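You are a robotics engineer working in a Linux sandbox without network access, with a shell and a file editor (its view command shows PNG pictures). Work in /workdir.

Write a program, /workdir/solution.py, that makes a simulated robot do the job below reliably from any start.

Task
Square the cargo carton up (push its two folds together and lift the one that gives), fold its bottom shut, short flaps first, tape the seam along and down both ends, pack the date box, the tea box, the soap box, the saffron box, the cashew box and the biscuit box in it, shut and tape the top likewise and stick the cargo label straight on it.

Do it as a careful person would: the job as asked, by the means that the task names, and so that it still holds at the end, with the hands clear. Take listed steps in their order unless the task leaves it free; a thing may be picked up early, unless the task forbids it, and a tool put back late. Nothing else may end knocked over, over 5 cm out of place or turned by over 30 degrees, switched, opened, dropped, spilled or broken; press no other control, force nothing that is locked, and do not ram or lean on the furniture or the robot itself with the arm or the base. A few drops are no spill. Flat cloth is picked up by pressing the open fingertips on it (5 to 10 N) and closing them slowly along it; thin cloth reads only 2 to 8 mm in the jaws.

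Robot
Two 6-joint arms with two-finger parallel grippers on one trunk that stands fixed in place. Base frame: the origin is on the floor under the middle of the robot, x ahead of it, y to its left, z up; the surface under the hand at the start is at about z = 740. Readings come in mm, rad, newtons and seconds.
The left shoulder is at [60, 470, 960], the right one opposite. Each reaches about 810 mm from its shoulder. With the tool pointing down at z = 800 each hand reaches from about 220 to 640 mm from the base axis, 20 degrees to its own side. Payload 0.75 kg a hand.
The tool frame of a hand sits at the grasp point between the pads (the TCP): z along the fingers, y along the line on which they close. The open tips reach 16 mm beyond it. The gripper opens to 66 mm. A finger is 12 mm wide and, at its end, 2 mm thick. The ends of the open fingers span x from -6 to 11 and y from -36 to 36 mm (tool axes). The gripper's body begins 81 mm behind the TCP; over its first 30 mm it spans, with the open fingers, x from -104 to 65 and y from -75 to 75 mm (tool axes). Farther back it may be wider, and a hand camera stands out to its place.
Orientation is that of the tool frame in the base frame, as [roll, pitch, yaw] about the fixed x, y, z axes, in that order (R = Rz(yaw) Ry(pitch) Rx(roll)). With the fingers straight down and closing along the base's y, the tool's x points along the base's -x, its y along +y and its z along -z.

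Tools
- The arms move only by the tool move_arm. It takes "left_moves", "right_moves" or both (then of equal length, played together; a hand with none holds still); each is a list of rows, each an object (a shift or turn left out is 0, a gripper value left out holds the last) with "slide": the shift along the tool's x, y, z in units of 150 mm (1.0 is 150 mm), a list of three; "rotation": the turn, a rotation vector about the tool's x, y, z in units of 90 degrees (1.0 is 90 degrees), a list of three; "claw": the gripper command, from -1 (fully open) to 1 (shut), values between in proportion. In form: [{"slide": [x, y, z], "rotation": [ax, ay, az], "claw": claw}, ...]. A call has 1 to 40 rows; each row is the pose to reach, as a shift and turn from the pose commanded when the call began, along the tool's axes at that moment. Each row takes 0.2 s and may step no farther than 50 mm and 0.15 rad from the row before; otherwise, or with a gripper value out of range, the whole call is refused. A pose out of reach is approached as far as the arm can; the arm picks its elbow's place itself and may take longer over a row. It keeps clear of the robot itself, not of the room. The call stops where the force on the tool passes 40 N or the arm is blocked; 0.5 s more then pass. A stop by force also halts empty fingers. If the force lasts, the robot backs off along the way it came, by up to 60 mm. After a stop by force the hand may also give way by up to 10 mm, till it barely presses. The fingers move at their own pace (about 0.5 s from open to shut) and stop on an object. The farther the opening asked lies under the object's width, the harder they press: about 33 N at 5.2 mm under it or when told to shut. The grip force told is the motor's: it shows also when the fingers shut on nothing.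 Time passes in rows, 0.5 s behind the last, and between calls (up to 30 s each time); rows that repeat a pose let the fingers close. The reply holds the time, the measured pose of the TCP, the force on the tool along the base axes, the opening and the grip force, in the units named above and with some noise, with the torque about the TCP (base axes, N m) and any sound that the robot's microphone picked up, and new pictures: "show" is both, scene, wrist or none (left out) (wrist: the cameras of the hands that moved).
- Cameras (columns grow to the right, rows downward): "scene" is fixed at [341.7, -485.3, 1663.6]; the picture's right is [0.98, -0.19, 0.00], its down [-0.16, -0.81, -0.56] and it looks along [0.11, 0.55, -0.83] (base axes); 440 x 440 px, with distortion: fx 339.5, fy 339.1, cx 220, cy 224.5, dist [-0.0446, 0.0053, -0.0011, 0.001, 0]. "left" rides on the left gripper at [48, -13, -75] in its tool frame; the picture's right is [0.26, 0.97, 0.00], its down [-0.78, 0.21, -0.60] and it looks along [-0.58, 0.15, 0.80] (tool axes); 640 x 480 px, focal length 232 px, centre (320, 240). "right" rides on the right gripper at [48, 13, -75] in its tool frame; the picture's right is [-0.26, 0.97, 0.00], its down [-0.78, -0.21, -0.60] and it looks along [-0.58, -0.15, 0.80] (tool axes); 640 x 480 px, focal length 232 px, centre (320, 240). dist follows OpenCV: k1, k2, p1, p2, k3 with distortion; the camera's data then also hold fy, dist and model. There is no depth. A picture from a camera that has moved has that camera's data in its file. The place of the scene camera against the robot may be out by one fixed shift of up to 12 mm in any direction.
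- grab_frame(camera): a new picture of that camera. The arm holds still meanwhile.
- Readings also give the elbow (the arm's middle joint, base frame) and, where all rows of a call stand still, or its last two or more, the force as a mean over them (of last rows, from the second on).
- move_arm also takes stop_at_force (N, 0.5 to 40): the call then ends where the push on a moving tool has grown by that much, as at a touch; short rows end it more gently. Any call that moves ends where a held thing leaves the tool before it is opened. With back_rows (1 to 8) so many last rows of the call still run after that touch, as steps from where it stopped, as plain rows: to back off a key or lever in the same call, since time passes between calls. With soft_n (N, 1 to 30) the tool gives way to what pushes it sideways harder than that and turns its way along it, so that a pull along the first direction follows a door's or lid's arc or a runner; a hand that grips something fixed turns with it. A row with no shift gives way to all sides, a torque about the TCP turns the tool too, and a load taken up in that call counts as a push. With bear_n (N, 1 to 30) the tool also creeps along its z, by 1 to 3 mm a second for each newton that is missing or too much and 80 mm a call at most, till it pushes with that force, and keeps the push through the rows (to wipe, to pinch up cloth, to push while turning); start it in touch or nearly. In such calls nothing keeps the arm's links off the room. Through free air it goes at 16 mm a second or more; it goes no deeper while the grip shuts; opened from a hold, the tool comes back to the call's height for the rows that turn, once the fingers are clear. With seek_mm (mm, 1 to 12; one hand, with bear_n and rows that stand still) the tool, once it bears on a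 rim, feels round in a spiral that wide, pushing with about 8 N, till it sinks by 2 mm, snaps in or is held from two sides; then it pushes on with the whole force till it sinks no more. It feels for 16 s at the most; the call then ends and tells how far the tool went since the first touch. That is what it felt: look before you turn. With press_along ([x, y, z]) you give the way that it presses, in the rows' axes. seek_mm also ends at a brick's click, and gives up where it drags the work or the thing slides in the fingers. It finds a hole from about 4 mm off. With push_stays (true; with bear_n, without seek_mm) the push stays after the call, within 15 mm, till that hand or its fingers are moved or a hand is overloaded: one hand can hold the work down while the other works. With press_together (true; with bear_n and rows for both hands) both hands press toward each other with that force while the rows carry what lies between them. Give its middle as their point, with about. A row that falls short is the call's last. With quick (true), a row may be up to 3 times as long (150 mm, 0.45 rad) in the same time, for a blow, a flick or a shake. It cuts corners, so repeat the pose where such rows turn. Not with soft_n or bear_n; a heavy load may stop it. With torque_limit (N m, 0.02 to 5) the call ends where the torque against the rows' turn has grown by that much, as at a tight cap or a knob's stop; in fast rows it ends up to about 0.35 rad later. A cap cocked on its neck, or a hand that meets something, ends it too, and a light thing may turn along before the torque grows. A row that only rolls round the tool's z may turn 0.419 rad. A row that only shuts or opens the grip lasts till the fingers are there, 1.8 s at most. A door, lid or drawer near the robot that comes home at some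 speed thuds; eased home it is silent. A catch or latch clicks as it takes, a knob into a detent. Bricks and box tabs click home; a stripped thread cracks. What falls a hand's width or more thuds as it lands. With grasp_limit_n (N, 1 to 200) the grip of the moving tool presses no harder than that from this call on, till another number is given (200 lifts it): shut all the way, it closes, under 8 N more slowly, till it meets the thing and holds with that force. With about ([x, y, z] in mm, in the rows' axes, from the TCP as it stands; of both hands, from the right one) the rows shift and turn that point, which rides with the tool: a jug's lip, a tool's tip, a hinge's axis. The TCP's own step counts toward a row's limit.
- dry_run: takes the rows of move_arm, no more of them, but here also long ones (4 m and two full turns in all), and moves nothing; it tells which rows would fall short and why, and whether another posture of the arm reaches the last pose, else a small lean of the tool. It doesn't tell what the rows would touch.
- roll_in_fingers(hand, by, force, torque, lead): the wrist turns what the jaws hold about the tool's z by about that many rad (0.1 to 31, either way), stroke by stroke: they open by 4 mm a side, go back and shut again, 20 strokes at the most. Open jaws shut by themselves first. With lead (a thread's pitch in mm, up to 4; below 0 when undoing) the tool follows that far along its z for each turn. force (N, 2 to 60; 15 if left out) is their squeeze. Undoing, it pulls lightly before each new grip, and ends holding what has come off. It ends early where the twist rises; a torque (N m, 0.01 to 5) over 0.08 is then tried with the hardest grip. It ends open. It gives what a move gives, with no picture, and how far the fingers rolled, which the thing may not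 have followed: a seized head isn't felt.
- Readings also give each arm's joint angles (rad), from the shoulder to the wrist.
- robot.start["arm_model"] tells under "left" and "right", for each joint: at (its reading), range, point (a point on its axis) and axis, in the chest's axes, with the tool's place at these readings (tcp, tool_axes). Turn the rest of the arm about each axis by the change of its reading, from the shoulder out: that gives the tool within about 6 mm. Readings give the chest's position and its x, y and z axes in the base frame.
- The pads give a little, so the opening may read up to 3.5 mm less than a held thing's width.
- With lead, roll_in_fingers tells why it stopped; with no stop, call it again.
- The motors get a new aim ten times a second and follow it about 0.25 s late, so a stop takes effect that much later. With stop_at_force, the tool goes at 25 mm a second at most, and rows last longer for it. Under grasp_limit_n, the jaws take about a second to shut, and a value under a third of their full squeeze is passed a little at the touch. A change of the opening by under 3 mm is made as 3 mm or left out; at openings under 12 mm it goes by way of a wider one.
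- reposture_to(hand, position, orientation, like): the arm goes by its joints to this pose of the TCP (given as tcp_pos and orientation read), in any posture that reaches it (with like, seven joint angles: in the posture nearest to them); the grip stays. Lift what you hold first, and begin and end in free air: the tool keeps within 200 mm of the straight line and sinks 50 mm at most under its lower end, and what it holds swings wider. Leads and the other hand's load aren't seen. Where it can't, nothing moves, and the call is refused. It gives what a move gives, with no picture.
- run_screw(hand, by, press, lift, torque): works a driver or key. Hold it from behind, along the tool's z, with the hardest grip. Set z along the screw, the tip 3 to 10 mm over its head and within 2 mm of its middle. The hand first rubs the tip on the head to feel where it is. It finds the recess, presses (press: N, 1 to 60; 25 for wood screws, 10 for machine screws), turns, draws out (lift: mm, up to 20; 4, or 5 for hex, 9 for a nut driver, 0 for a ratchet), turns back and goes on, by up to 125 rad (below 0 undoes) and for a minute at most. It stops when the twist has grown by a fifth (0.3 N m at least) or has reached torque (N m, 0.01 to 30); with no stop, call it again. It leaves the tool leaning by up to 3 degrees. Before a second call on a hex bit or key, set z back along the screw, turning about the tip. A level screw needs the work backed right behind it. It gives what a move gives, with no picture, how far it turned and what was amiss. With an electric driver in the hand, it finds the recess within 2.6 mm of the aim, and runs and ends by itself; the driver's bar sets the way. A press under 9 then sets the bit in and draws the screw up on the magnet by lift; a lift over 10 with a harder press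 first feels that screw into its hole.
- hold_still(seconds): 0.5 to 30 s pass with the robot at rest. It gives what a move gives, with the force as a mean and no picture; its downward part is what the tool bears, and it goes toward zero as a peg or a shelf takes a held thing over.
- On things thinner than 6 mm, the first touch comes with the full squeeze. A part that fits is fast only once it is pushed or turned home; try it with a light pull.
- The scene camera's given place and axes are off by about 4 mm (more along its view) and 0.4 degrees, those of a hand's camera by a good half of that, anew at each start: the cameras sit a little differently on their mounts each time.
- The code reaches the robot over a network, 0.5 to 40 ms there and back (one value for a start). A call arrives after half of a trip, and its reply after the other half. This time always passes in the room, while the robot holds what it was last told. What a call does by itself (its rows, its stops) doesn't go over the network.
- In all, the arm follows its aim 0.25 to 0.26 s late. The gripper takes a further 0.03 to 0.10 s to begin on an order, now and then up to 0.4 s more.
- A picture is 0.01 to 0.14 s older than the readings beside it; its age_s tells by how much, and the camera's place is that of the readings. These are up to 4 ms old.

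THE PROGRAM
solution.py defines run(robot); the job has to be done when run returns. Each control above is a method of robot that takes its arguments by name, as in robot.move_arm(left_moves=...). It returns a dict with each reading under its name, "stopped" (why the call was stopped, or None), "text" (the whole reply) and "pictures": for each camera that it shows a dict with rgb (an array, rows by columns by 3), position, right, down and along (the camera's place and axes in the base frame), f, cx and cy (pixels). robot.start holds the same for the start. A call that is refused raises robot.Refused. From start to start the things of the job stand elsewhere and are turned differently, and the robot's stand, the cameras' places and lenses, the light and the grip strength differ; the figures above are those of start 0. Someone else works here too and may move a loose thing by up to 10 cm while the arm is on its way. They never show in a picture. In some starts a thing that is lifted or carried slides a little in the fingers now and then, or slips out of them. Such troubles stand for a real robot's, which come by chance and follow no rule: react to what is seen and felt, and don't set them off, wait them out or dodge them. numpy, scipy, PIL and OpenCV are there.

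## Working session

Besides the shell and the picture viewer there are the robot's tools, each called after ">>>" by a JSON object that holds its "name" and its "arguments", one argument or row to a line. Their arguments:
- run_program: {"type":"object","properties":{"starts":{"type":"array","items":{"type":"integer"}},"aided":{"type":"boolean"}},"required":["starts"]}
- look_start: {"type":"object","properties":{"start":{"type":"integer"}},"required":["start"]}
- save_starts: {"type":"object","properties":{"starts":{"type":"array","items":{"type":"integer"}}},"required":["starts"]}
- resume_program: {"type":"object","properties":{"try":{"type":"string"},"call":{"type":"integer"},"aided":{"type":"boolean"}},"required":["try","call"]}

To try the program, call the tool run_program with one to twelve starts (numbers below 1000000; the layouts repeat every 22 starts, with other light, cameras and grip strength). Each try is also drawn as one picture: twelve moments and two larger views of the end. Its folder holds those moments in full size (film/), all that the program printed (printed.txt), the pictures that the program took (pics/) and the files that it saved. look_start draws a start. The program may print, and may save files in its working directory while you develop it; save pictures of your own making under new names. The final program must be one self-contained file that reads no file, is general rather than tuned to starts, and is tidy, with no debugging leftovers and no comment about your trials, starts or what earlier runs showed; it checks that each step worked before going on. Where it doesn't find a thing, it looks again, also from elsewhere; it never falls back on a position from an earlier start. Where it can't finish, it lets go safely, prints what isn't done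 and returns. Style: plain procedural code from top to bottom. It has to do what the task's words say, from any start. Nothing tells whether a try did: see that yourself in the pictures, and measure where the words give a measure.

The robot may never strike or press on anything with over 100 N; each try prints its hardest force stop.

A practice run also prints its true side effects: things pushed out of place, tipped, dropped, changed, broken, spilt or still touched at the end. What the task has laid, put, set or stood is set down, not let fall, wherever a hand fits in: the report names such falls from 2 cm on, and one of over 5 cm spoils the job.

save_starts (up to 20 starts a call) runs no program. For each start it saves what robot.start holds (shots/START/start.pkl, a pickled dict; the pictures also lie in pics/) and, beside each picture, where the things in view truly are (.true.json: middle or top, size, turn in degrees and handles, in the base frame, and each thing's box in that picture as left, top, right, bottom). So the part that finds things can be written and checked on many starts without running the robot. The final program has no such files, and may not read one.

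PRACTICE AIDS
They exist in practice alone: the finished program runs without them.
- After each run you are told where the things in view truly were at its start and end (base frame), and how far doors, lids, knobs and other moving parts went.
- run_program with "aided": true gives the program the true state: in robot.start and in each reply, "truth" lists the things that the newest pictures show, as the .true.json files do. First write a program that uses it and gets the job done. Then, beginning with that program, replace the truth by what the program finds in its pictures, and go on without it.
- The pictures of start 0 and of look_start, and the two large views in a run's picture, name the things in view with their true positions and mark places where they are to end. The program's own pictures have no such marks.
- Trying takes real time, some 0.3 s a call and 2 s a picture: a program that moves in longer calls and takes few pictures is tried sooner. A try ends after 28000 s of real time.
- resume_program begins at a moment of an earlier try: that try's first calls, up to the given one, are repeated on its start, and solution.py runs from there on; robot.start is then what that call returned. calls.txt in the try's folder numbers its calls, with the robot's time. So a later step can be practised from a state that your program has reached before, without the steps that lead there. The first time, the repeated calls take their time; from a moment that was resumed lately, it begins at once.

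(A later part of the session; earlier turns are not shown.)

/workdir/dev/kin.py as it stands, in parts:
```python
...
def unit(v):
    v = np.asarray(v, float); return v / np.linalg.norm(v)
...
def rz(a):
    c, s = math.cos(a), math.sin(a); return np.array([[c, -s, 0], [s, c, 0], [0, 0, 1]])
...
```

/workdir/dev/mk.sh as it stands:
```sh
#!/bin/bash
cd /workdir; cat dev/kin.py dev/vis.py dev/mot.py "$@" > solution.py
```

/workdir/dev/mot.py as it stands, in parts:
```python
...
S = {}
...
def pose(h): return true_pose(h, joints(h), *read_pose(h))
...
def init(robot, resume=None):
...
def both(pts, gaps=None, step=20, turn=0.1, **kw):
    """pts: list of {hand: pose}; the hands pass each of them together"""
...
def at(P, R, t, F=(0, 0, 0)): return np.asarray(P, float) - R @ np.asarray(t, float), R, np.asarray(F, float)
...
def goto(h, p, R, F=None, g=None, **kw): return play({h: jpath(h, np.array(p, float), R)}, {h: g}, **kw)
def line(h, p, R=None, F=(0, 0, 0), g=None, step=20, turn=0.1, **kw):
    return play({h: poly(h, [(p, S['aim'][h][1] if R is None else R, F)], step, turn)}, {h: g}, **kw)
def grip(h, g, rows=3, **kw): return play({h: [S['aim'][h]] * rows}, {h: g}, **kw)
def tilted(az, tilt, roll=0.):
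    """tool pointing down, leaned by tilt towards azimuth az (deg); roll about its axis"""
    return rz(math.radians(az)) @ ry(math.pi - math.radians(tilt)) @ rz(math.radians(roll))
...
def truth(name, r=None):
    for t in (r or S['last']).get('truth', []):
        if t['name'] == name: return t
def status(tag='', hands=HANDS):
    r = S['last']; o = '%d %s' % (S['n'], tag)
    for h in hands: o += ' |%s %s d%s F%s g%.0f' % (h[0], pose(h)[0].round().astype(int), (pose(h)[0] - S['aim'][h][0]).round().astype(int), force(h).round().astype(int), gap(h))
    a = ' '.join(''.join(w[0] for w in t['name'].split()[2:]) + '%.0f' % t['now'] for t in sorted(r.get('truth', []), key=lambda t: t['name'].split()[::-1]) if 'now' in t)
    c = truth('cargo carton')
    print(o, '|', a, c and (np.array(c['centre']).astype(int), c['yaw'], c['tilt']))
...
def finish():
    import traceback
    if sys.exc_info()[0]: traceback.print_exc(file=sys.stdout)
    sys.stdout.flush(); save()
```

>>> {"name": "run_program", "arguments": {
  "starts": [0],
  "aided": true
}}

```text
start 0: the program ran to its end; ended at 34 s after 14 calls; force stops 0; side effects: none; picture: runs/009_start0/film.png
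truly, at the start (base frame, mm): cargo carton middle [427.0, 107.0, 742.0], turned -73.0 degrees; date box middle [347.0, 339.0, 758.0], turned -76.0 degrees; cargo carton inside top [385.0, 94.0, 828.0], turned -73.0 degrees; tea box middle [352.0, 494.0, 760.0], turned -90.0 degrees; soap box middle [657.0, 161.0, 755.0], turned 98.0 degrees; saffron box middle [480.0, 331.0, 751.0], turned -47.0 degrees; cashew box middle [605.0, 279.0, 759.0], turned 175.0 degrees; biscuit box middle [533.0, 547.0, 757.0], turned 87.0 degrees; cargo label middle [360.0, -310.0, 815.0], turned -65.0 degrees; cargo carton front bottom flap middle [338.0, 80.0, 742.0], turned to 0.0 degrees (shut 90.0, open 0.0); cargo carton left bottom flap middle [331.0, 115.0, 749.0], turned to 0.0 degrees (shut 90.0, open 0.0); cargo carton back bottom flap middle [387.0, -83.0, 752.0], turned to 0.0 degrees (shut 90.0, open 0.0); cargo carton left wall middle [417.0, 141.0, 749.0], turned to 2.0 degrees (shut 90.0, open 0.0); cargo carton back wall middle [477.0, -55.0, 752.0], turned to 178.0 degrees (shut 90.0, open 0.0); cargo carton left top flap middle [503.0, 167.0, 749.0], turned to 0.0 degrees (shut 90.0, open 0.0); cargo carton front top flap middle [517.0, 135.0, 742.0], turned to 0.0 degrees (shut 90.0, open 0.0)
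truly, at the end (base frame, mm): cargo carton middle [431.0, 100.0, 742.0], turned -73.0 degrees; date box middle [347.0, 339.0, 758.0], turned -76.0 degrees; cargo carton inside top [389.0, 87.0, 828.0], turned -73.0 degrees; tea box middle [352.0, 494.0, 760.0], turned -90.0 degrees; soap box middle [657.0, 161.0, 755.0], turned 98.0 degrees; saffron box middle [480.0, 331.0, 751.0], turned -47.0 degrees; cashew box middle [605.0, 279.0, 759.0], turned 175.0 degrees; biscuit box middle [533.0, 547.0, 757.0], turned 87.0 degrees; cargo label middle [360.0, -310.0, 815.0], turned -65.0 degrees; cargo carton left wall middle [421.0, 133.0, 749.0], turned to 2.0 degrees (shut 90.0, open 0.0); cargo carton left bottom flap middle [335.0, 107.0, 749.0], turned to 0.0 degrees (shut 90.0, open 0.0); cargo carton left top flap middle [507.0, 159.0, 749.0], turned to 0.0 degrees (shut 90.0, open 0.0); cargo carton front bottom flap middle [341.0, 73.0, 742.0], turned to 0.3 degrees (shut 90.0, open 0.0); cargo carton front top flap middle [521.0, 127.0, 742.0], turned to 0.1 degrees (shut 90.0, open 0.0); cargo carton back wall middle [480.0, -63.0, 752.0], turned to 178.0 degrees (shut 90.0, open 0.0); label feeder middle [383.0, -299.0, 777.0], turned -65.0 degrees
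truly, parts that move: cargo carton front bottom flap turns from 90 (shut) to 0 (open) degrees: 0 at the start, 0 to 0.3 on the way, 0.3 at the end; cargo carton left bottom flap turns from 90 (shut) to 0 (open) degrees: 0 at the start, 0 to 0 on the way, 0 at the end; cargo carton back bottom flap turns from 90 (shut) to 0 (open) degrees: 0 at the start, 0 to 0 on the way, 0 at the end; cargo carton left wall turns from 90 (shut) to 0 (open) degrees: 2 at the start, 2 to 3.3 on the way, 2 at the end; cargo carton back wall turns from 90 (shut) to 0 (open) degrees: 178 at the start, 176.7 to 178 on the way, 178 at the end; cargo carton left top flap turns from 90 (shut) to 0 (open) degrees: 0 at the start, 0 to 0 on the way, 0 at the end; cargo carton front top flap turns from 90 (shut) to 0 (open) degrees: 0 at the start, 0 to 0.1 on the way, 0.1 at the end; cargo carton back top flap turns from 90 (shut) to 0 (open) degrees: 0 at the start, 0 to 0 on the way, 0 at the end
2 -171  760] d[-4  6  3] F[  0 -14   2] g0 | bbf0 fbf0 lbf0 btf0 ltf0 bw178 lw2 (array([428, 112, 742]), -74.0, 0)
6 (2, 22) |l [393 230 756] d[5 2 2] F[-9 19  0] g0 |r [ 513 -171  759] d[-3  6  2] F[  4 -18   0] g0 | bbf0 fbf0 lbf0 btf0 ltf0 bw178 lw2 (array([430, 112, 742]), -74.0, 0)
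7 sq !! stopped in row 4 (right hand): the arm was blocked; the commanded pose is now the measured one ['stops so far: 1', 'stopped in row 4 (right hand): the arm was blocked; the commanded pose is now the measured one']
7 (4, 28) |l [393 229 756] d[0 0 0] F[ 0  0 -1] g0 |r [ 512 -172  759] d[0 0 0] F[-2 -1  0] g0 | bbf0 fbf0 lbf0 btf0 ltf0 bw178 lw2 (array([430, 112, 742]), -74.0, 0)
8 sq !! stopped in row 15 (right hand): the arm was blocked; the commanded pose is now the measured one ['stops so far: 2', 'stopped in row 15 (right hand): the arm was blocked; the commanded pose is now the measured one']
8 (6, 33) |l [395 228 756] d[0 0 0] F[1 0 1] g0 |r [ 512 -174  759] d[0 0 0] F[-3 -2  1] g0 | bbf0 fbf0 lbf0 btf0 ltf0 bw178 lw2 (array([430, 110, 742]), -74.0, 0)
9 sq !! stopped in row 15 (right hand): the arm was blocked; the commanded pose is now the measured one ['stops so far: 3', 'stopped in row 15 (right hand): the arm was blocked; the commanded pose is now the measured one']
9 (12, 33) |l [395 227 757] d[0 0 0] F[ 0  0 -1] g0 |r [ 511 -175  769] d[0 0 0] F[-2 -2  0] g0 | bbf0 fbf0 lbf0 btf0 ltf0 bw177 lw3 (array([430, 109, 742]), -74.0, 0)
10 sq !! None ['stops so far: 3']
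10 (20, 30) |l [392 190 769] d[  4 -38  15] F[-1  0 -2] g0 |r [447 -89 794] d[-66  79 -16] F[ 0  0 -2] g0 | bbf0 fbf0 lbf0 btf0 ltf0 bw178 lw2 (array([431, 100, 742]), -73.0, 0)
11 sq !! None ['stops so far: 3']
11 (30, 20) |l [394 196 768] d[  6 -32  14] F[ 1 -1 -2] g0 |r [ 462 -101  819] d[-47  55 -17] F[ 0  1 -1] g0 | bbf0 fbf0 lbf0 btf0 ltf0 bw178 lw2 (array([431, 100, 742]), -73.0, 0)
12 sq !! None ['stops so far: 3']
12 (45, 10) |l [393 210 763] d[  5 -18  10] F[ 1 -1  0] g0 |r [ 475 -103  853] d[-27  27 -19] F[ 0  1 -2] g0 | bbf0 fbf0 lbf0 btf0 ltf0 bw178 lw2 (array([431, 100, 742]), -73.0, 0)
13 sq !! None ['stops so far: 3']
13 (60, 5) |l [392 218 761] d[  4 -10   8] F[1 0 0] g0 |r [480 -87 892] d[-11   9  -6] F[-2 -2  0] g0 | bbf0 fbf0 lbf0 ftf0 ltf0 bw178 lw2 (array([431, 100, 742]), -73.0, 0)
14 sq !! None ['stops so far: 3']
14  |l [391 218 761] d[  4 -10   7] F[0 0 0] g0 |r [ 515 -172  946] d[  0   0 -13] F[2 2 0] g0 | fbf0 lbf0 ftf0 ltf0 bw178 lw2 (array([431, 100, 742]), -73.0, 0)
```

```bash
cd /workdir; cat > dev/e3.py <<'EOF'
def ang(): 
    t=truth('cargo carton left wall') or truth('cargo carton right wall'); return t['now']
def run(robot):
    init(robot)
    try:
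      for tl,rl,tr,rr,hr in ((15,90,15,90,0),(20,180,20,180,6),(12,90,12,90,0),(18,90,18,90,0),(30,90,30,90,7),(30,180,30,180,3)):
        t=truth('cargo carton'); o=np.r_[t['centre'][:2],740.]; a=t['yaw']+90; C=rz(math.radians(a))
        RL=C@tilted(-90,tl,rl); RR=C@tilted(90,tr,-rr); T=[2,0,16]
        if rl==180: RL=C@tilted(-90,tl,0); RR=C@tilted(90,tr,0)
        dz=2 if rl==180 else 0
        goto('left',*at(o+C@[-25,140,40],RL,T),g=0)
        goto('right',*at(o+C@[-25,-310,50],RR,T),g=0)
        both([{'left':at(o+C@[-25,136,-2],RL,T),'right':at(o+C@[-25,-310,hr-3],RR,T)}],step=8)
        def ps(th,F):
            f=np.array([-25,-120-170*math.cos(math.radians(th)),170*math.sin(math.radians(th))-6]); u=C@unit(np.array([-25,120,0])-f)
            return {'left':at(o+C@[-25,123+dz*2,-2],RL,T,-u*F+[0,0,-2]),'right':at(o+C@(f+[0,-4-dz*2,hr]),RR,T,u*F)}
        out=[]
        for th,F in ((2,5),(2,10),(10,10),(12,13),(12,16),(12,19),(12,22)):
            r=both([ps(th,F)],step=5);out.append((F,ang(),round(pose('right')[0][2]-740),truth('cargo carton')['tilt']))
            if r['stopped'] or ang()>5: break
        print((tl,rl,tr,rr,hr),out)
        both([ps(2,0)],step=5)
        both([{'left':at(o+C@[-25,140,0],RL,T),'right':at(o+C@[-25,-315,0],RR,T)}],step=8)
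        both([{'left':at(o+C@[-25,140,40],RL,T),'right':at(o+C@[-25,-315,50],RR,T)}]);status()
    finally: finish()
EOF
dev/mk.sh dev/e3.py
```

```text
(no output)
```

>>> {"name": "run_program", "arguments": {
  "starts": [0],
  "aided": true
}}

```text
start 0: the program ran to its end; ended at 119 s after 72 calls; force stops 0; side effects: none; picture: runs/010_start0/film.png
truly, at the start (base frame, mm): cargo carton middle [427.0, 107.0, 742.0], turned -73.0 degrees; date box middle [347.0, 339.0, 758.0], turned -76.0 degrees; cargo carton inside top [385.0, 94.0, 828.0], turned -73.0 degrees; tea box middle [352.0, 494.0, 760.0], turned -90.0 degrees; soap box middle [657.0, 161.0, 755.0], turned 98.0 degrees; saffron box middle [480.0, 331.0, 751.0], turned -47.0 degrees; cashew box middle [605.0, 279.0, 759.0], turned 175.0 degrees; biscuit box middle [533.0, 547.0, 757.0], turned 87.0 degrees; cargo label middle [360.0, -310.0, 815.0], turned -65.0 degrees; cargo carton front bottom flap middle [338.0, 80.0, 742.0], turned to 0.0 degrees (shut 90.0, open 0.0); cargo carton left bottom flap middle [331.0, 115.0, 749.0], turned to 0.0 degrees (shut 90.0, open 0.0); cargo carton back bottom flap middle [387.0, -83.0, 752.0], turned to 0.0 degrees (shut 90.0, open 0.0); cargo carton left wall middle [417.0, 141.0, 749.0], turned to 2.0 degrees (shut 90.0, open 0.0); cargo carton back wall middle [477.0, -55.0, 752.0], turned to 178.0 degrees (shut 90.0, open 0.0); cargo carton left top flap middle [503.0, 167.0, 749.0], turned to 0.0 degrees (shut 90.0, open 0.0); cargo carton front top flap middle [517.0, 135.0, 742.0], turned to 0.0 degrees (shut 90.0, open 0.0)
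truly, at the end (base frame, mm): cargo carton middle [439.0, 131.0, 742.0], turned -75.0 degrees; date box middle [346.0, 341.0, 758.0], turned -75.0 degrees; cargo carton inside top [396.0, 119.0, 828.0], turned -75.0 degrees; tea box middle [352.0, 494.0, 760.0], turned -90.0 degrees; soap box middle [657.0, 161.0, 755.0], turned 98.0 degrees; saffron box middle [480.0, 331.0, 751.0], turned -47.0 degrees; cashew box middle [605.0, 279.0, 759.0], turned 175.0 degrees; biscuit box middle [533.0, 547.0, 757.0], turned 87.0 degrees; cargo label middle [360.0, -310.0, 815.0], turned -65.0 degrees; cargo carton left wall middle [430.0, 165.0, 749.0], turned to 2.0 degrees (shut 90.0, open 0.0); cargo carton left bottom flap middle [344.0, 142.0, 749.0], turned to 0.0 degrees (shut 90.0, open 0.0); cargo carton right wall middle [492.0, -67.0, 745.0], turned to 2.0 degrees (shut 90.0, open 0.0); cargo carton right bottom flap middle [405.0, -90.0, 745.0], turned to -0.1 degrees (shut 90.0, open 0.0); label feeder middle [383.0, -299.0, 777.0], turned -65.0 degrees; cargo carton back wall middle [483.0, -33.0, 752.0], turned to 178.0 degrees (shut 90.0, open 0.0); cargo carton front bottom flap middle [349.0, 107.0, 742.0], turned to 0.1 degrees (shut 90.0, open 0.0)
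truly, parts that move: cargo carton front bottom flap turns from 90 (shut) to 0 (open) degrees: 0 at the start, 0 to 0.1 on the way, 0.1 at the end; cargo carton left bottom flap turns from 90 (shut) to 0 (open) degrees: 0 at the start, 0 to 0 on the way, 0 at the end; cargo carton back bottom flap turns from 90 (shut) to 0 (open) degrees: 0 at the start, 0 to 0.1 on the way, 0.1 at the end; cargo carton left wall turns from 90 (shut) to 0 (open) degrees: 2 at the start, 2 to 8.4 on the way, 2 at the end; cargo carton back wall turns from 90 (shut) to 0 (open) degrees: 178 at the start, 171.6 to 178 on the way, 178 at the end; cargo carton left top flap turns from 90 (shut) to 0 (open) degrees: 0 at the start, 0 to 0 on the way, 0 at the end; cargo carton front top flap turns from 90 (shut) to 0 (open) degrees: 0 at the start, 0 to 0 on the way, 0 at the end; cargo carton right wall turns from 90 (shut) to 0 (open) degrees: 2 at the start, 2 to 2 on the way, 2 at the end
(15, 90, 15, 90, 0) [(5, 2.0, 17, 0), (10, 2.0, 18, 0), (10, 2.0, 27, 1), (13, 2.0, 33, 2), (16, 2.0, 34, 2), (19, 2.0, 34, 2), (22, 2.0, 34, 2)]
13  |l [358 238 790] d[-1  1 -5] F[ 0  0 -2] g0 |r [ 487 -204  794] d[ -7   2 -12] F[ 1  0 -2] g0 | bbf0 fbf0 lbf0 ltf0 bw178 lw2 (array([429, 111, 742]), -73.0, 0)
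(20, 180, 20, 180, 6) [(5, 2.0, 22, 0), (10, 2.0, 23, 0), (10, 2.0, 34, 1), (13, 3.0, 40, 2), (16, 8.4, 41, 0)]
24  |l [365 242 792] d[ 2  1 -4] F[ 2 -1 -2] g0 |r [ 492 -198  795] d[ -6   3 -11] F[ 1  1 -2] g0 | bbf0 fbf0 lbf0 ltf0 bw178 lw2 (array([433, 114, 742]), -73.0, 0)
(12, 90, 12, 90, 0) [(5, 2.0, 17, 0), (10, 2.0, 17, 0), (10, 2.0, 27, 1), (13, 2.0, 33, 2), (16, 2.0, 34, 2), (19, 2.0, 34, 2), (22, 2.0, 35, 2)]
37  |l [366 243 793] d[ 0  0 -3] F[ 2 -2 -2] g0 |r [ 494 -195  795] d[ -7   3 -11] F[ 1  2 -1] g0 | bbf0 fbf0 lbf0 ltf0 bw178 lw2 (array([434, 118, 742]), -73.0, 0)
(18, 90, 18, 90, 0) [(5, 2.0, 17, 0), (10, 2.0, 17, 0), (10, 2.0, 26, 1), (13, 2.0, 32, 2), (16, 2.0, 33, 2), (19, 2.0, 34, 2), (22, 2.7, 35, 2)]
50  |l [365 250 790] d[-1  1 -5] F[ 1 -1 -2] g0 |r [ 496 -193  794] d[ -6   3 -11] F[ 2  1 -2] g0 | bbf0 fbf0 lbf0 ltf0 bw178 lw2 (array([435, 121, 742]), -73.0, 0)
(30, 90, 30, 90, 7) [(5, 2.0, 22, 0), (10, 2.0, 22, 0), (10, 2.1, 35, 2), (13, 7.4, 38, 0)]
60  |l [368 254 791] d[ 2 -1 -3] F[ 3 -2 -2] g0 |r [ 500 -192  794] d[ -4   4 -10] F[ 3  2 -3] g0 | bbf0 fbf0 lbf0 ltf0 bw178 lw2 (array([436, 125, 742]), -74.0, 0)
(30, 180, 30, 180, 3) [(5, 2.0, 19, 0), (10, 2.0, 20, 0), (10, 2.0, 29, 1), (13, 2.0, 36, 2), (16, 2.1, 37, 2), (19, 7.6, 37, 0)]
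72  |l [374 259 792] d[ 2  0 -3] F[ 2 -1 -2] g0 |r [ 496 -186  797] d[-4  4 -8] F[ 3  2 -3] g0 | bbf0 fbf0 lbf0 ltf0 bw178 lw2 (array([439, 131, 742]), -75.0, 0)
```

```bash
cd /workdir
cat > dev/e3.py <<'EOF'
def ang(): 
    t=truth('cargo carton left wall') or truth('cargo carton right wall'); return t['now']
def run(robot):
    init(robot)
    try:
        t=truth('cargo carton'); o=np.r_[t['centre'][:2],740.]; a=t['yaw']+90; C=rz(math.radians(a))
        RL=C@tilted(-90,32,90); T=[2,0,16]
        def RR(th): return C@tilted(90,30+min(th,90)*0.2,-90)
        goto('left',*at(o+C@[0,140,40],RL,T),g=0)
        goto('right',*at(o+C@[0,-310,50],RR(0),T),g=0)
        both([{'left':at(o+C@[0,136,-2],RL,T),'right':at(o+C@[0,-310,4],RR(0),T)}],step=8)
        def ps(th,F):
            f=np.array([0,-120-170*math.cos(math.radians(th)),170*math.sin(math.radians(th))+1]); u=C@unit(np.array([0,120,0])-f)
            return {'left':at(o+C@[0,123,-2],RL,T,-u*F+[0,0,-2]),'right':at(o+C@(f+[0,-2,0]),RR(th),T,u*F)}
        for th,F in ((2,5),(2,10),(10,10),(12,16),(20,15),(30,12),(45,9),(60,7),(75,5),(90,4),(100,4)):
            r=both([ps(th,F)],step=5,show='scene',tag='sq');status(str(th))
        p,R,_=S['aim']['right']
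        line('right',p+C@[0,-10,0],show='scene',tag='sq');status()
        line('right',p+C@[0,-40,0],show='scene',tag='sq');status()
        line('right',p+C@[0,-120,30],show='both',tag='sq');status()
    finally: finish()
EOF
dev/mk.sh dev/e3.py
```

```text
(no output)
```

>>> {"name": "run_program", "arguments": {
  "starts": [0],
  "aided": true
}}

```text
start 0: the program crashed; ended at 32 s after 14 calls; force stops 0; side effects: parcel right is still touched; parcel left is still touched; picture: runs/011_start0/film.png
truly, at the start (base frame, mm): cargo carton middle [427.0, 107.0, 742.0], turned -73.0 degrees; date box middle [347.0, 339.0, 758.0], turned -76.0 degrees; cargo carton inside top [385.0, 94.0, 828.0], turned -73.0 degrees; tea box middle [352.0, 494.0, 760.0], turned -90.0 degrees; soap box middle [657.0, 161.0, 755.0], turned 98.0 degrees; saffron box middle [480.0, 331.0, 751.0], turned -47.0 degrees; cashew box middle [605.0, 279.0, 759.0], turned 175.0 degrees; biscuit box middle [533.0, 547.0, 757.0], turned 87.0 degrees; cargo label middle [360.0, -310.0, 815.0], turned -65.0 degrees; cargo carton front bottom flap middle [338.0, 80.0, 742.0], turned to 0.0 degrees (shut 90.0, open 0.0); cargo carton left bottom flap middle [331.0, 115.0, 749.0], turned to 0.0 degrees (shut 90.0, open 0.0); cargo carton back bottom flap middle [387.0, -83.0, 752.0], turned to 0.0 degrees (shut 90.0, open 0.0); cargo carton left wall middle [417.0, 141.0, 749.0], turned to 2.0 degrees (shut 90.0, open 0.0); cargo carton back wall middle [477.0, -55.0, 752.0], turned to 178.0 degrees (shut 90.0, open 0.0); cargo carton left top flap middle [503.0, 167.0, 749.0], turned to 0.0 degrees (shut 90.0, open 0.0); cargo carton front top flap middle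 [517.0, 135.0, 742.0], turned to 0.0 degrees (shut 90.0, open 0.0)
truly, at the end (base frame, mm): cargo carton middle [431.0, 110.0, 743.0], turned -73.0 degrees; date box middle [347.0, 339.0, 758.0], turned -76.0 degrees; tea box middle [352.0, 494.0, 760.0], turned -90.0 degrees; soap box middle [657.0, 161.0, 755.0], turned 98.0 degrees; saffron box middle [480.0, 331.0, 751.0], turned -47.0 degrees; cashew box middle [605.0, 279.0, 759.0], turned 175.0 degrees; biscuit box middle [533.0, 547.0, 757.0], turned 87.0 degrees; cargo label middle [360.0, -310.0, 815.0], turned -65.0 degrees; cargo carton left wall middle [399.0, 214.0, 831.0], turned to 82.1 degrees (shut 90.0, open 0.0); cargo carton right wall middle [470.0, -19.0, 827.0], turned to 82.1 degrees (shut 90.0, open 0.0); cargo carton left bottom flap middle [313.0, 188.0, 831.0], turned to 0.0 degrees (shut 90.0, open 0.0); cargo carton left top flap middle [485.0, 240.0, 831.0], turned to 0.0 degrees (shut 90.0, open 0.0); cargo carton right bottom flap middle [384.0, -45.0, 827.0], turned to -0.0 degrees (shut 90.0, open 0.0); cargo carton back wall middle [438.0, 85.0, 915.0], turned to 97.9 degrees (shut 90.0, open 0.0); cargo carton right top flap middle [556.0, 7.0, 827.0], turned to -0.0 degrees (shut 90.0, open 0.0); cargo carton back bottom flap middle [349.0, 58.0, 915.0], turned to 0.0 degrees (shut 90.0, open 0.0)
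truly, parts that move: cargo carton front bottom flap turns from 90 (shut) to 0 (open) degrees: 0 at the start, 0 to 0 on the way, 0 at the end; cargo carton left bottom flap turns from 90 (shut) to 0 (open) degrees: 0 at the start, 0 to 0 on the way, 0 at the end; cargo carton back bottom flap turns from 90 (shut) to 0 (open) degrees: 0 at the start, 0 to 0 on the way, 0 at the end; cargo carton left wall turns from 90 (shut) to 0 (open) degrees: 2 at the start, 2 to 82.1 on the way, 82.1 at the end; cargo carton back wall turns from 90 (shut) to 0 (open) degrees: 178 at the start, 97.9 to 178 on the way, 97.9 at the end; cargo carton left top flap turns from 90 (shut) to 0 (open) degrees: 0 at the start, 0 to 0 on the way, 0 at the end; cargo carton front top flap turns from 90 (shut) to 0 (open) degrees: 0 at the start, 0 to 0 on the way, 0 at the end; cargo carton back top flap turns from 90 (shut) to 0 (open) degrees: 0 at the start, 0 to 0 on the way, 0 at the end
 0] g0 |r [ 506 -170  801] d[ -4   2 -11] F[  6 -11   0] g0 | bbf0 lbf0 rbf-0 ltf0 rtf-0 bw164 lw16 (array([427, 113, 742]), -73.0, 0)
9 30 |l [389 233 754] d[2 1 2] F[-4 10  0] g0 |r [ 502 -162  826] d[ -4  -2 -13] F[  2 -10   2] g0 | bbf0 lbf0 rbf-0 ltf0 rtf-0 bw155 lw25 (array([427, 112, 742]), -73.0, 0)
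10 45 |l [389 233 754] d[2 1 2] F[-5  8  0] g0 |r [ 498 -140  864] d[ -1  -5 -10] F[ 2 -9  2] g0 | bbf0 lbf0 rbf-0 ltf0 rtf-0 bw140 lw40 (array([428, 111, 742]), -73.0, 0)
11 60 |l [389 233 753] d[3 1 2] F[-2  6  0] g0 |r [ 491 -106  895] d[ 2 -5 -5] F[ 1 -6  5] g0 | bbf0 fbf0 lbf0 rbf-0 ltf0 rtf-0 bw123 lw57 (array([429, 111, 743]), -73.0, 0)
JUMP right sq 1 [  28.    41.3   67.2 -134.6  -69.1   -5.1] [ 27.6  41.3  67.5  45.1  69.2 174.6]
12 sq !! None ['right hand out of reach, approached as far as the arm can: row 9 (row 9: joint 6 at its end (1 is at the shoulder); short by 6.0 mm and 0.0 rad)']
12 75 |l [389 234 753] d[0 0 0] F[-3  4  0] g0 |r [480 -69 914] d[0 0 0] F[ 3 -3  6] g0 | bbf0 lbf0 rbf-0 ltf0 rtf-0 bw108 lw72 rw72 (array([430, 111, 743]), -72.0, 0)
JUMP right sq 0 [  30.2   41.8   65.8 -131.   -67.8   -4. ] [ 29.8  41.6  66.2  48.9  67.9 175.6]
13 sq !! None ['right hand out of reach, approached as far as the arm can: row 4 (row 4: joint 6 at its end (1 is at the shoulder); short by 7.0 mm and 0.0 rad)']
13 90 |l [390 234 753] d[0 0 0] F[-1  5  0] g0 |r [476 -56 919] d[0 0 0] F[ 0 -4  7] g0 | bbf0 lbf0 rbf-0 ltf0 rtf-0 bw103 lw77 rw77 (array([430, 111, 743]), -72.0, 0)
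JUMP right sq 0 [  31.5   41.9   65.2 -130.   -66.7   -3.7] [ 31.   41.6  65.9  50.   66.7 175.6]
14 sq !! None ['right hand out of reach, approached as far as the arm can: row 3 (row 3: joint 6 at its end (1 is at the shoulder); short by 7.0 mm and 0.0 rad)']
14 100 |l [391 233 754] d[0 0 0] F[0 6 1] g0 |r [470 -43 921] d[0 0 0] F[ 0 -4  7] g0 | bbf0 lbf0 rbf-0 ltf0 rtf-0 bw98 lw82 rw82 (array([431, 110, 743]), -73.0, 1)
Traceback (most recent call last):
  File "solution.py", line 318, in run
    p,R,_=S['aim']['right']
    ^^^^^
ValueError: not enough values to unpack (expected 3, got 2)
Traceback (most recent call last):
  File "solution.py", line 318, in run
    p,R,_=S['aim']['right']
    ^^^^^
ValueError: not enough values to unpack (expected 3, got 2)
```

```bash
cd /workdir; cat > dev/e4.py <<'EOF'
def run(robot):
    init(robot,('011',14))
    try:
        o=np.array([431,110,740.]); C=rz(math.radians(17)); T=[2,0,16]
        p,R=S['aim']['right'][:2]; Rr=R@rz(-0.3)
        line('right',p+C@[0,-12,0],Rr,step=4);status()
        line('right',p+C@[0,-30,0],step=4);status()
        line('right',p+C@[0,-60,0],step=8);status()
        line('right',p+C@[0,-100,0],step=8,show='scene');status()
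        grip('right',0,25);status()
    finally: finish()
EOF
dev/mk.sh dev/e4.py
```

```text
(no output)
```

>>> {"name": "resume_program", "arguments": {
  "try": "011_start0",
  "call": 14,
  "aided": true
}}

```text
start 0: the program ran to its end; ended at 43 s after 5 calls; force stops 0; side effects: parcel left is still touched; picture: runs/012_start0/film.png
truly, at the start (base frame, mm): cargo carton middle [427.0, 107.0, 742.0], turned -73.0 degrees; date box middle [347.0, 339.0, 758.0], turned -76.0 degrees; cargo carton inside top [385.0, 94.0, 828.0], turned -73.0 degrees; tea box middle [352.0, 494.0, 760.0], turned -90.0 degrees; soap box middle [657.0, 161.0, 755.0], turned 98.0 degrees; saffron box middle [480.0, 331.0, 751.0], turned -47.0 degrees; cashew box middle [605.0, 279.0, 759.0], turned 175.0 degrees; biscuit box middle [533.0, 547.0, 757.0], turned 87.0 degrees; cargo label middle [360.0, -310.0, 815.0], turned -65.0 degrees; cargo carton front bottom flap middle [338.0, 80.0, 742.0], turned to 0.0 degrees (shut 90.0, open 0.0); cargo carton left bottom flap middle [331.0, 115.0, 749.0], turned to 0.0 degrees (shut 90.0, open 0.0); cargo carton back bottom flap middle [387.0, -83.0, 752.0], turned to 0.0 degrees (shut 90.0, open 0.0); cargo carton left wall middle [417.0, 141.0, 749.0], turned to 2.0 degrees (shut 90.0, open 0.0); cargo carton back wall middle [477.0, -55.0, 752.0], turned to 178.0 degrees (shut 90.0, open 0.0); cargo carton left top flap middle [503.0, 167.0, 749.0], turned to 0.0 degrees (shut 90.0, open 0.0); cargo carton front top flap middle [517.0, 135.0, 742.0], turned to 0.0 degrees (shut 90.0, open 0.0)
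truly, at the end (base frame, mm): cargo carton middle [427.0, 104.0, 742.0], turned -73.0 degrees; date box middle [347.0, 339.0, 758.0], turned -76.0 degrees; cargo carton inside top [385.0, 91.0, 829.0], turned -73.0 degrees; tea box middle [352.0, 494.0, 760.0], turned -90.0 degrees; soap box middle [657.0, 161.0, 755.0], turned 98.0 degrees; saffron box middle [480.0, 331.0, 751.0], turned -47.0 degrees; cashew box middle [605.0, 279.0, 759.0], turned 175.0 degrees; biscuit box middle [533.0, 547.0, 757.0], turned 87.0 degrees; cargo label middle [360.0, -310.0, 815.0], turned -65.0 degrees; cargo carton left wall middle [415.0, 144.0, 778.0], turned to 22.2 degrees (shut 90.0, open 0.0); cargo carton left bottom flap middle [329.0, 117.0, 778.0], turned to 0.0 degrees (shut 90.0, open 0.0); cargo carton back wall middle [474.0, -46.0, 810.0], turned to 157.8 degrees (shut 90.0, open 0.0); cargo carton left top flap middle [501.0, 171.0, 778.0], turned to 0.0 degrees (shut 90.0, open 0.0); cargo carton right wall middle [487.0, -87.0, 774.0], turned to 22.2 degrees (shut 90.0, open 0.0); cargo carton back bottom flap middle [385.0, -74.0, 810.0], turned to 0.0 degrees (shut 90.0, open 0.0); cargo carton right bottom flap middle [401.0, -113.0, 774.0], turned to -0.0 degrees (shut 90.0, open 0.0)
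truly, parts that move: cargo carton front bottom flap turns from 90 (shut) to 0 (open) degrees: 0 at the start, 0 to 0 on the way, 0 at the end; cargo carton left bottom flap turns from 90 (shut) to 0 (open) degrees: 0 at the start, 0 to 0 on the way, 0 at the end; cargo carton back bottom flap turns from 90 (shut) to 0 (open) degrees: 0 at the start, 0 to 0 on the way, 0 at the end; cargo carton left wall turns from 90 (shut) to 0 (open) degrees: 2 at the start, 2 to 82.1 on the way, 22.2 at the end; cargo carton back wall turns from 90 (shut) to 0 (open) degrees: 178 at the start, 97.9 to 178 on the way, 157.8 at the end; cargo carton left top flap turns from 90 (shut) to 0 (open) degrees: 0 at the start, 0 to 0 on the way, 0 at the end; cargo carton front top flap turns from 90 (shut) to 0 (open) degrees: 0 at the start, 0 to 0 on the way, 0 at the end; cargo carton back top flap turns from 90 (shut) to 0 (open) degrees: 0 at the start, 0 to 0 on the way, 0 at the end
15  |l [391 233 754] d[0 0 0] F[-1  5  0] g0 |r [471 -48 921] d[-3  6 -1] F[4 0 9] g0 | bbf0 lbf0 rbf-0 ltf0 rtf-0 bw99 lw81 rw81 (array([431, 109, 743]), -73.0, 1)
16  |l [391 233 754] d[ 0 -1  0] F[0 6 0] g0 |r [476 -67 916] d[-3  5 -5] F[5 0 6] g0 | bbf0 lbf0 rbf-0 ltf0 rtf-0 bw106 lw74 rw74 (array([431, 109, 743]), -73.0, 1)
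17  |l [389 230 754] d[-2 -3  0] F[0 2 0] g0 |r [481 -94 906] d[ -7   7 -16] F[5 1 1] g0 | lbf0 rbf-0 ltf0 rtf-0 bw115 lw65 rw65 (array([429, 107, 743]), -73.0, 0)
18  |l [387 227 754] d[-4 -6  0] F[0 1 1] g0 |r [ 489 -127  902] d[-11  11 -20] F[4 2 0] g0 | bbf0 fbf0 lbf0 rbf-0 ltf0 bw158 lw22 (array([427, 105, 742]), -73.0, 0)
19  !! None ['left_mean force: [-0.44, 0.7, 0.37]', 'right_mean force: [3.3, 1.73, -1.13]']
19  |l [388 226 754] d[-3 -7  0] F[-1  1  0] g0 |r [ 488 -128  902] d[-12  11 -19] F[ 3  2 -1] g0 | bbf0 fbf0 lbf0 rbf-0 ltf0 bw158 lw22 (array([427, 104, 742]), -73.0, 0)
```

```bash
cd /workdir; cat > dev/e3.py <<'EOF'
def ang(): 
    t=truth('cargo carton left wall') or truth('cargo carton right wall'); return t['now']
def run(robot):
    init(robot)
    try:
        t=truth('cargo carton'); o=np.r_[t['centre'][:2],740.]; a=t['yaw']+90; C=rz(math.radians(a))
        RL=C@tilted(-90,32,90); T=[2,0,16]
        def RR(th): return C@tilted(90,30+min(th,90)*0.2,90)
        goto('left',*at(o+C@[0,140,40],RL,T),g=0)
        goto('right',*at(o+C@[0,-310,50],RR(0),T),g=0)
        both([{'left':at(o+C@[0,136,-2],RL,T),'right':at(o+C@[0,-310,4],RR(0),T)}],step=8)
        def ps(th,F):
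            f=np.array([0,-120-170*math.cos(math.radians(th)),170*math.sin(math.radians(th))+1]); u=C@unit(np.array([0,120,0])-f)
            return {'left':at(o+C@[0,123,-2],RL,T,-u*F+[0,0,-2]),'right':at(o+C@(f+[0,-2,0]),RR(th),T,u*F)}
        both([ps(th,F) for th,F in ((2,5),(2,10),(10,10),(12,16),(20,15),(30,12),(45,9),(60,7),(75,5),(90,4),(100,3))],step=5,show='scene',tag='sq');status()
        line('left',*at(o+C@[0,220,90],C@tilted(-90,50,90),T),show='both',tag='sq');status()
        def rp(th,F):
            return at(o+C@[0,-120-170*math.cos(math.radians(th)),170*math.sin(math.radians(th))+1],RR(th),T,[0,0,-F])
        for th in (108,116,124):
            line('right',*rp(th,2),step=5,show='scene',tag='sq');status(str(th))
        for th in (110,100,90):
            line('right',*rp(th,0),step=5,show='scene',tag='sq');status(str(th))
        line('right',*rp(80,-8),step=5,show='scene',tag='sq');status()
        line('right',S['aim']['right'][0]+C@[0,-60,20],step=5,show='scene',tag='sq');status()
        grip('right',0,30,show='both',tag='sq');status()
    finally: finish()
EOF
dev/mk.sh dev/e3.py
```

```text
(no output)
```

>>> {"name": "run_program", "arguments": {
  "starts": [0],
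  "aided": true
}}

```text
start 0: the program ran to its end; ended at 50 s after 15 calls; force stops 0; side effects: none; picture: runs/013_start0/film.png
truly, at the start (base frame, mm): cargo carton middle [427.0, 107.0, 742.0], turned -73.0 degrees; date box middle [347.0, 339.0, 758.0], turned -76.0 degrees; cargo carton inside top [385.0, 94.0, 828.0], turned -73.0 degrees; tea box middle [352.0, 494.0, 760.0], turned -90.0 degrees; soap box middle [657.0, 161.0, 755.0], turned 98.0 degrees; saffron box middle [480.0, 331.0, 751.0], turned -47.0 degrees; cashew box middle [605.0, 279.0, 759.0], turned 175.0 degrees; biscuit box middle [533.0, 547.0, 757.0], turned 87.0 degrees; cargo label middle [360.0, -310.0, 815.0], turned -65.0 degrees; cargo carton front bottom flap middle [338.0, 80.0, 742.0], turned to 0.0 degrees (shut 90.0, open 0.0); cargo carton left bottom flap middle [331.0, 115.0, 749.0], turned to 0.0 degrees (shut 90.0, open 0.0); cargo carton back bottom flap middle [387.0, -83.0, 752.0], turned to 0.0 degrees (shut 90.0, open 0.0); cargo carton left wall middle [417.0, 141.0, 749.0], turned to 2.0 degrees (shut 90.0, open 0.0); cargo carton back wall middle [477.0, -55.0, 752.0], turned to 178.0 degrees (shut 90.0, open 0.0); cargo carton left top flap middle [503.0, 167.0, 749.0], turned to 0.0 degrees (shut 90.0, open 0.0); cargo carton front top flap middle [517.0, 135.0, 742.0], turned to 0.0 degrees (shut 90.0, open 0.0)
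truly, at the end (base frame, mm): cargo carton middle [426.0, 93.0, 742.0], turned -73.0 degrees; date box middle [347.0, 339.0, 758.0], turned -76.0 degrees; tea box middle [352.0, 494.0, 760.0], turned -90.0 degrees; soap box middle [657.0, 161.0, 755.0], turned 98.0 degrees; saffron box middle [480.0, 331.0, 751.0], turned -47.0 degrees; cashew box middle [605.0, 279.0, 759.0], turned 175.0 degrees; biscuit box middle [533.0, 547.0, 757.0], turned 87.0 degrees; cargo label middle [360.0, -310.0, 815.0], turned -65.0 degrees; cargo carton right wall middle [471.0, -59.0, 820.0], turned to 64.8 degrees (shut 90.0, open 0.0); cargo carton back wall middle [447.0, 23.0, 899.0], turned to 115.2 degrees (shut 90.0, open 0.0); cargo carton right top flap middle [558.0, -33.0, 820.0], turned to 0.0 degrees (shut 90.0, open 0.0); cargo carton right bottom flap middle [385.0, -84.0, 820.0], turned to 0.0 degrees (shut 90.0, open 0.0); cargo carton left wall middle [402.0, 175.0, 821.0], turned to 64.8 degrees (shut 90.0, open 0.0); cargo carton back top flap middle [537.0, 50.0, 899.0], turned to 0.0 degrees (shut 90.0, open 0.0); cargo carton back bottom flap middle [357.0, -3.0, 899.0], turned to 0.0 degrees (shut 90.0, open 0.0); cargo carton left bottom flap middle [316.0, 149.0, 821.0], turned to -0.0 degrees (shut 90.0, open 0.0)
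truly, parts that move: cargo carton front bottom flap turns from 90 (shut) to 0 (open) degrees: 0 at the start, 0 to 0 on the way, 0 at the end; cargo carton left bottom flap turns from 90 (shut) to 0 (open) degrees: 0 at the start, 0 to 0 on the way, -0 at the end; cargo carton back bottom flap turns from 90 (shut) to 0 (open) degrees: 0 at the start, 0 to 0 on the way, 0 at the end; cargo carton left wall turns from 90 (shut) to 0 (open) degrees: 2 at the start, 2 to 126.3 on the way, 64.8 at the end; cargo carton back wall turns from 90 (shut) to 0 (open) degrees: 178 at the start, 53.7 to 178 on the way, 115.2 at the end; cargo carton left top flap turns from 90 (shut) to 0 (open) degrees: 0 at the start, 0 to 0 on the way, -0 at the end; cargo carton front top flap turns from 90 (shut) to 0 (open) degrees: 0 at the start, 0 to 0 on the way, 0 at the end; cargo carton back top flap turns from 90 (shut) to 0 (open) degrees: 0 at the start, 0 to 0 on the way, 0 at the end
5  |l [392 236 753] d[5 4 1] F[0 4 0] g0 |r [467  -4 917] d[  8 -12  -2] F[-3 -8  0] g0 | lbf0 rbf-0 ltf0 rtf-0 bw61 lw119 rw119 (array([452,  47, 756]), -73.0, 1)
6  |l [361 328 840] d[ 4 -1  0] F[ 2  0 -2] g0 |r [455   8 918] d[-4  1 -1] F[-3 -3  1] g0 | lbf-0 rbf0 btf0 ltf-0 rtf0 bw73 lw107 rw107 (array([428,  85, 742]), -74.0, 0)
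7 108 |l [360 327 841] d[ 3 -1  0] F[ 2  0 -1] g0 |r [453  28 913] d[ 1 -4 -1] F[-4 -4  0] g0 | lbf-0 rbf0 btf0 ltf-0 rtf0 bw68 lw112 rw112 (array([428,  91, 742]), -73.0, 0)
8 116 |l [360 328 841] d[ 3 -1  0] F[ 2  0 -2] g0 |r [448  48 902] d[ 2 -4 -2] F[-5 -5  1] g0 | lbf-0 rbf0 btf0 ltf-0 rtf0 bw61 lw119 rw119 (array([428,  93, 742]), -73.0, 0)
9 124 |l [360 328 841] d[ 3 -1  0] F[ 3  0 -2] g0 |r [442  68 891] d[ 3 -4 -1] F[-4 -4  0] g0 | lbf-0 rbf0 btf0 ltf-0 rtf0 bw54 lw126 rw126 (array([427,  96, 742]), -73.0, 0)
10 110 |l [360 328 841] d[ 2 -1  0] F[ 2  0 -3] g0 |r [445  42 905] d[-6  5 -7] F[4 5 1] g0 | lbf-0 rbf0 btf0 ltf-0 rtf0 bw62 lw118 rw118 (array([426,  93, 742]), -73.0, 0)
11 100 |l [360 328 841] d[ 2 -1  1] F[ 1  0 -2] g0 |r [452  16 916] d[-6  7 -3] F[4 4 3] g0 | lbf-0 rbf0 btf0 ltf-0 rtf0 bw72 lw108 rw108 (array([426,  93, 742]), -73.0, 0)
12 90 |l [359 328 841] d[ 2 -1  1] F[ 1  0 -2] g0 |r [464 -13 922] d[-3  5  1] F[4 5 4] g0 | lbf-0 rbf0 btf0 ltf-0 rtf0 bw83 lw97 rw97 (array([426,  93, 742]), -73.0, 0)
13  |l [359 328 841] d[ 2 -1  1] F[ 2  0 -2] g0 |r [477 -42 924] d[1 4 5] F[4 2 0] g0 | lbf-0 rbf0 btf0 ltf-0 rtf0 bw94 lw86 rw86 (array([426,  93, 742]), -73.0, 0)
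14  |l [359 328 841] d[ 2 -1  1] F[ 1 -1 -2] g0 |r [ 493 -102  931] d[-1  2 -9] F[ 5  2 -1] g0 | bbf0 rbf0 btf0 rtf0 bw115 lw65 rw65 (array([426,  93, 742]), -73.0, 0)
15 sq !! None ['left_mean force: [0.96, -0.07, -1.23]', 'right_mean force: [4.4, 2.22, -0.75]']
15  |l [359 328 841] d[ 2 -1  1] F[ 1 -1 -2] g0 |r [ 492 -103  932] d[-1  1 -8] F[ 4  2 -1] g0 | bbf0 lbf-0 rbf0 btf0 rtf0 bw115 lw65 rw65 (array([426,  93, 742]), -73.0, 0)
```

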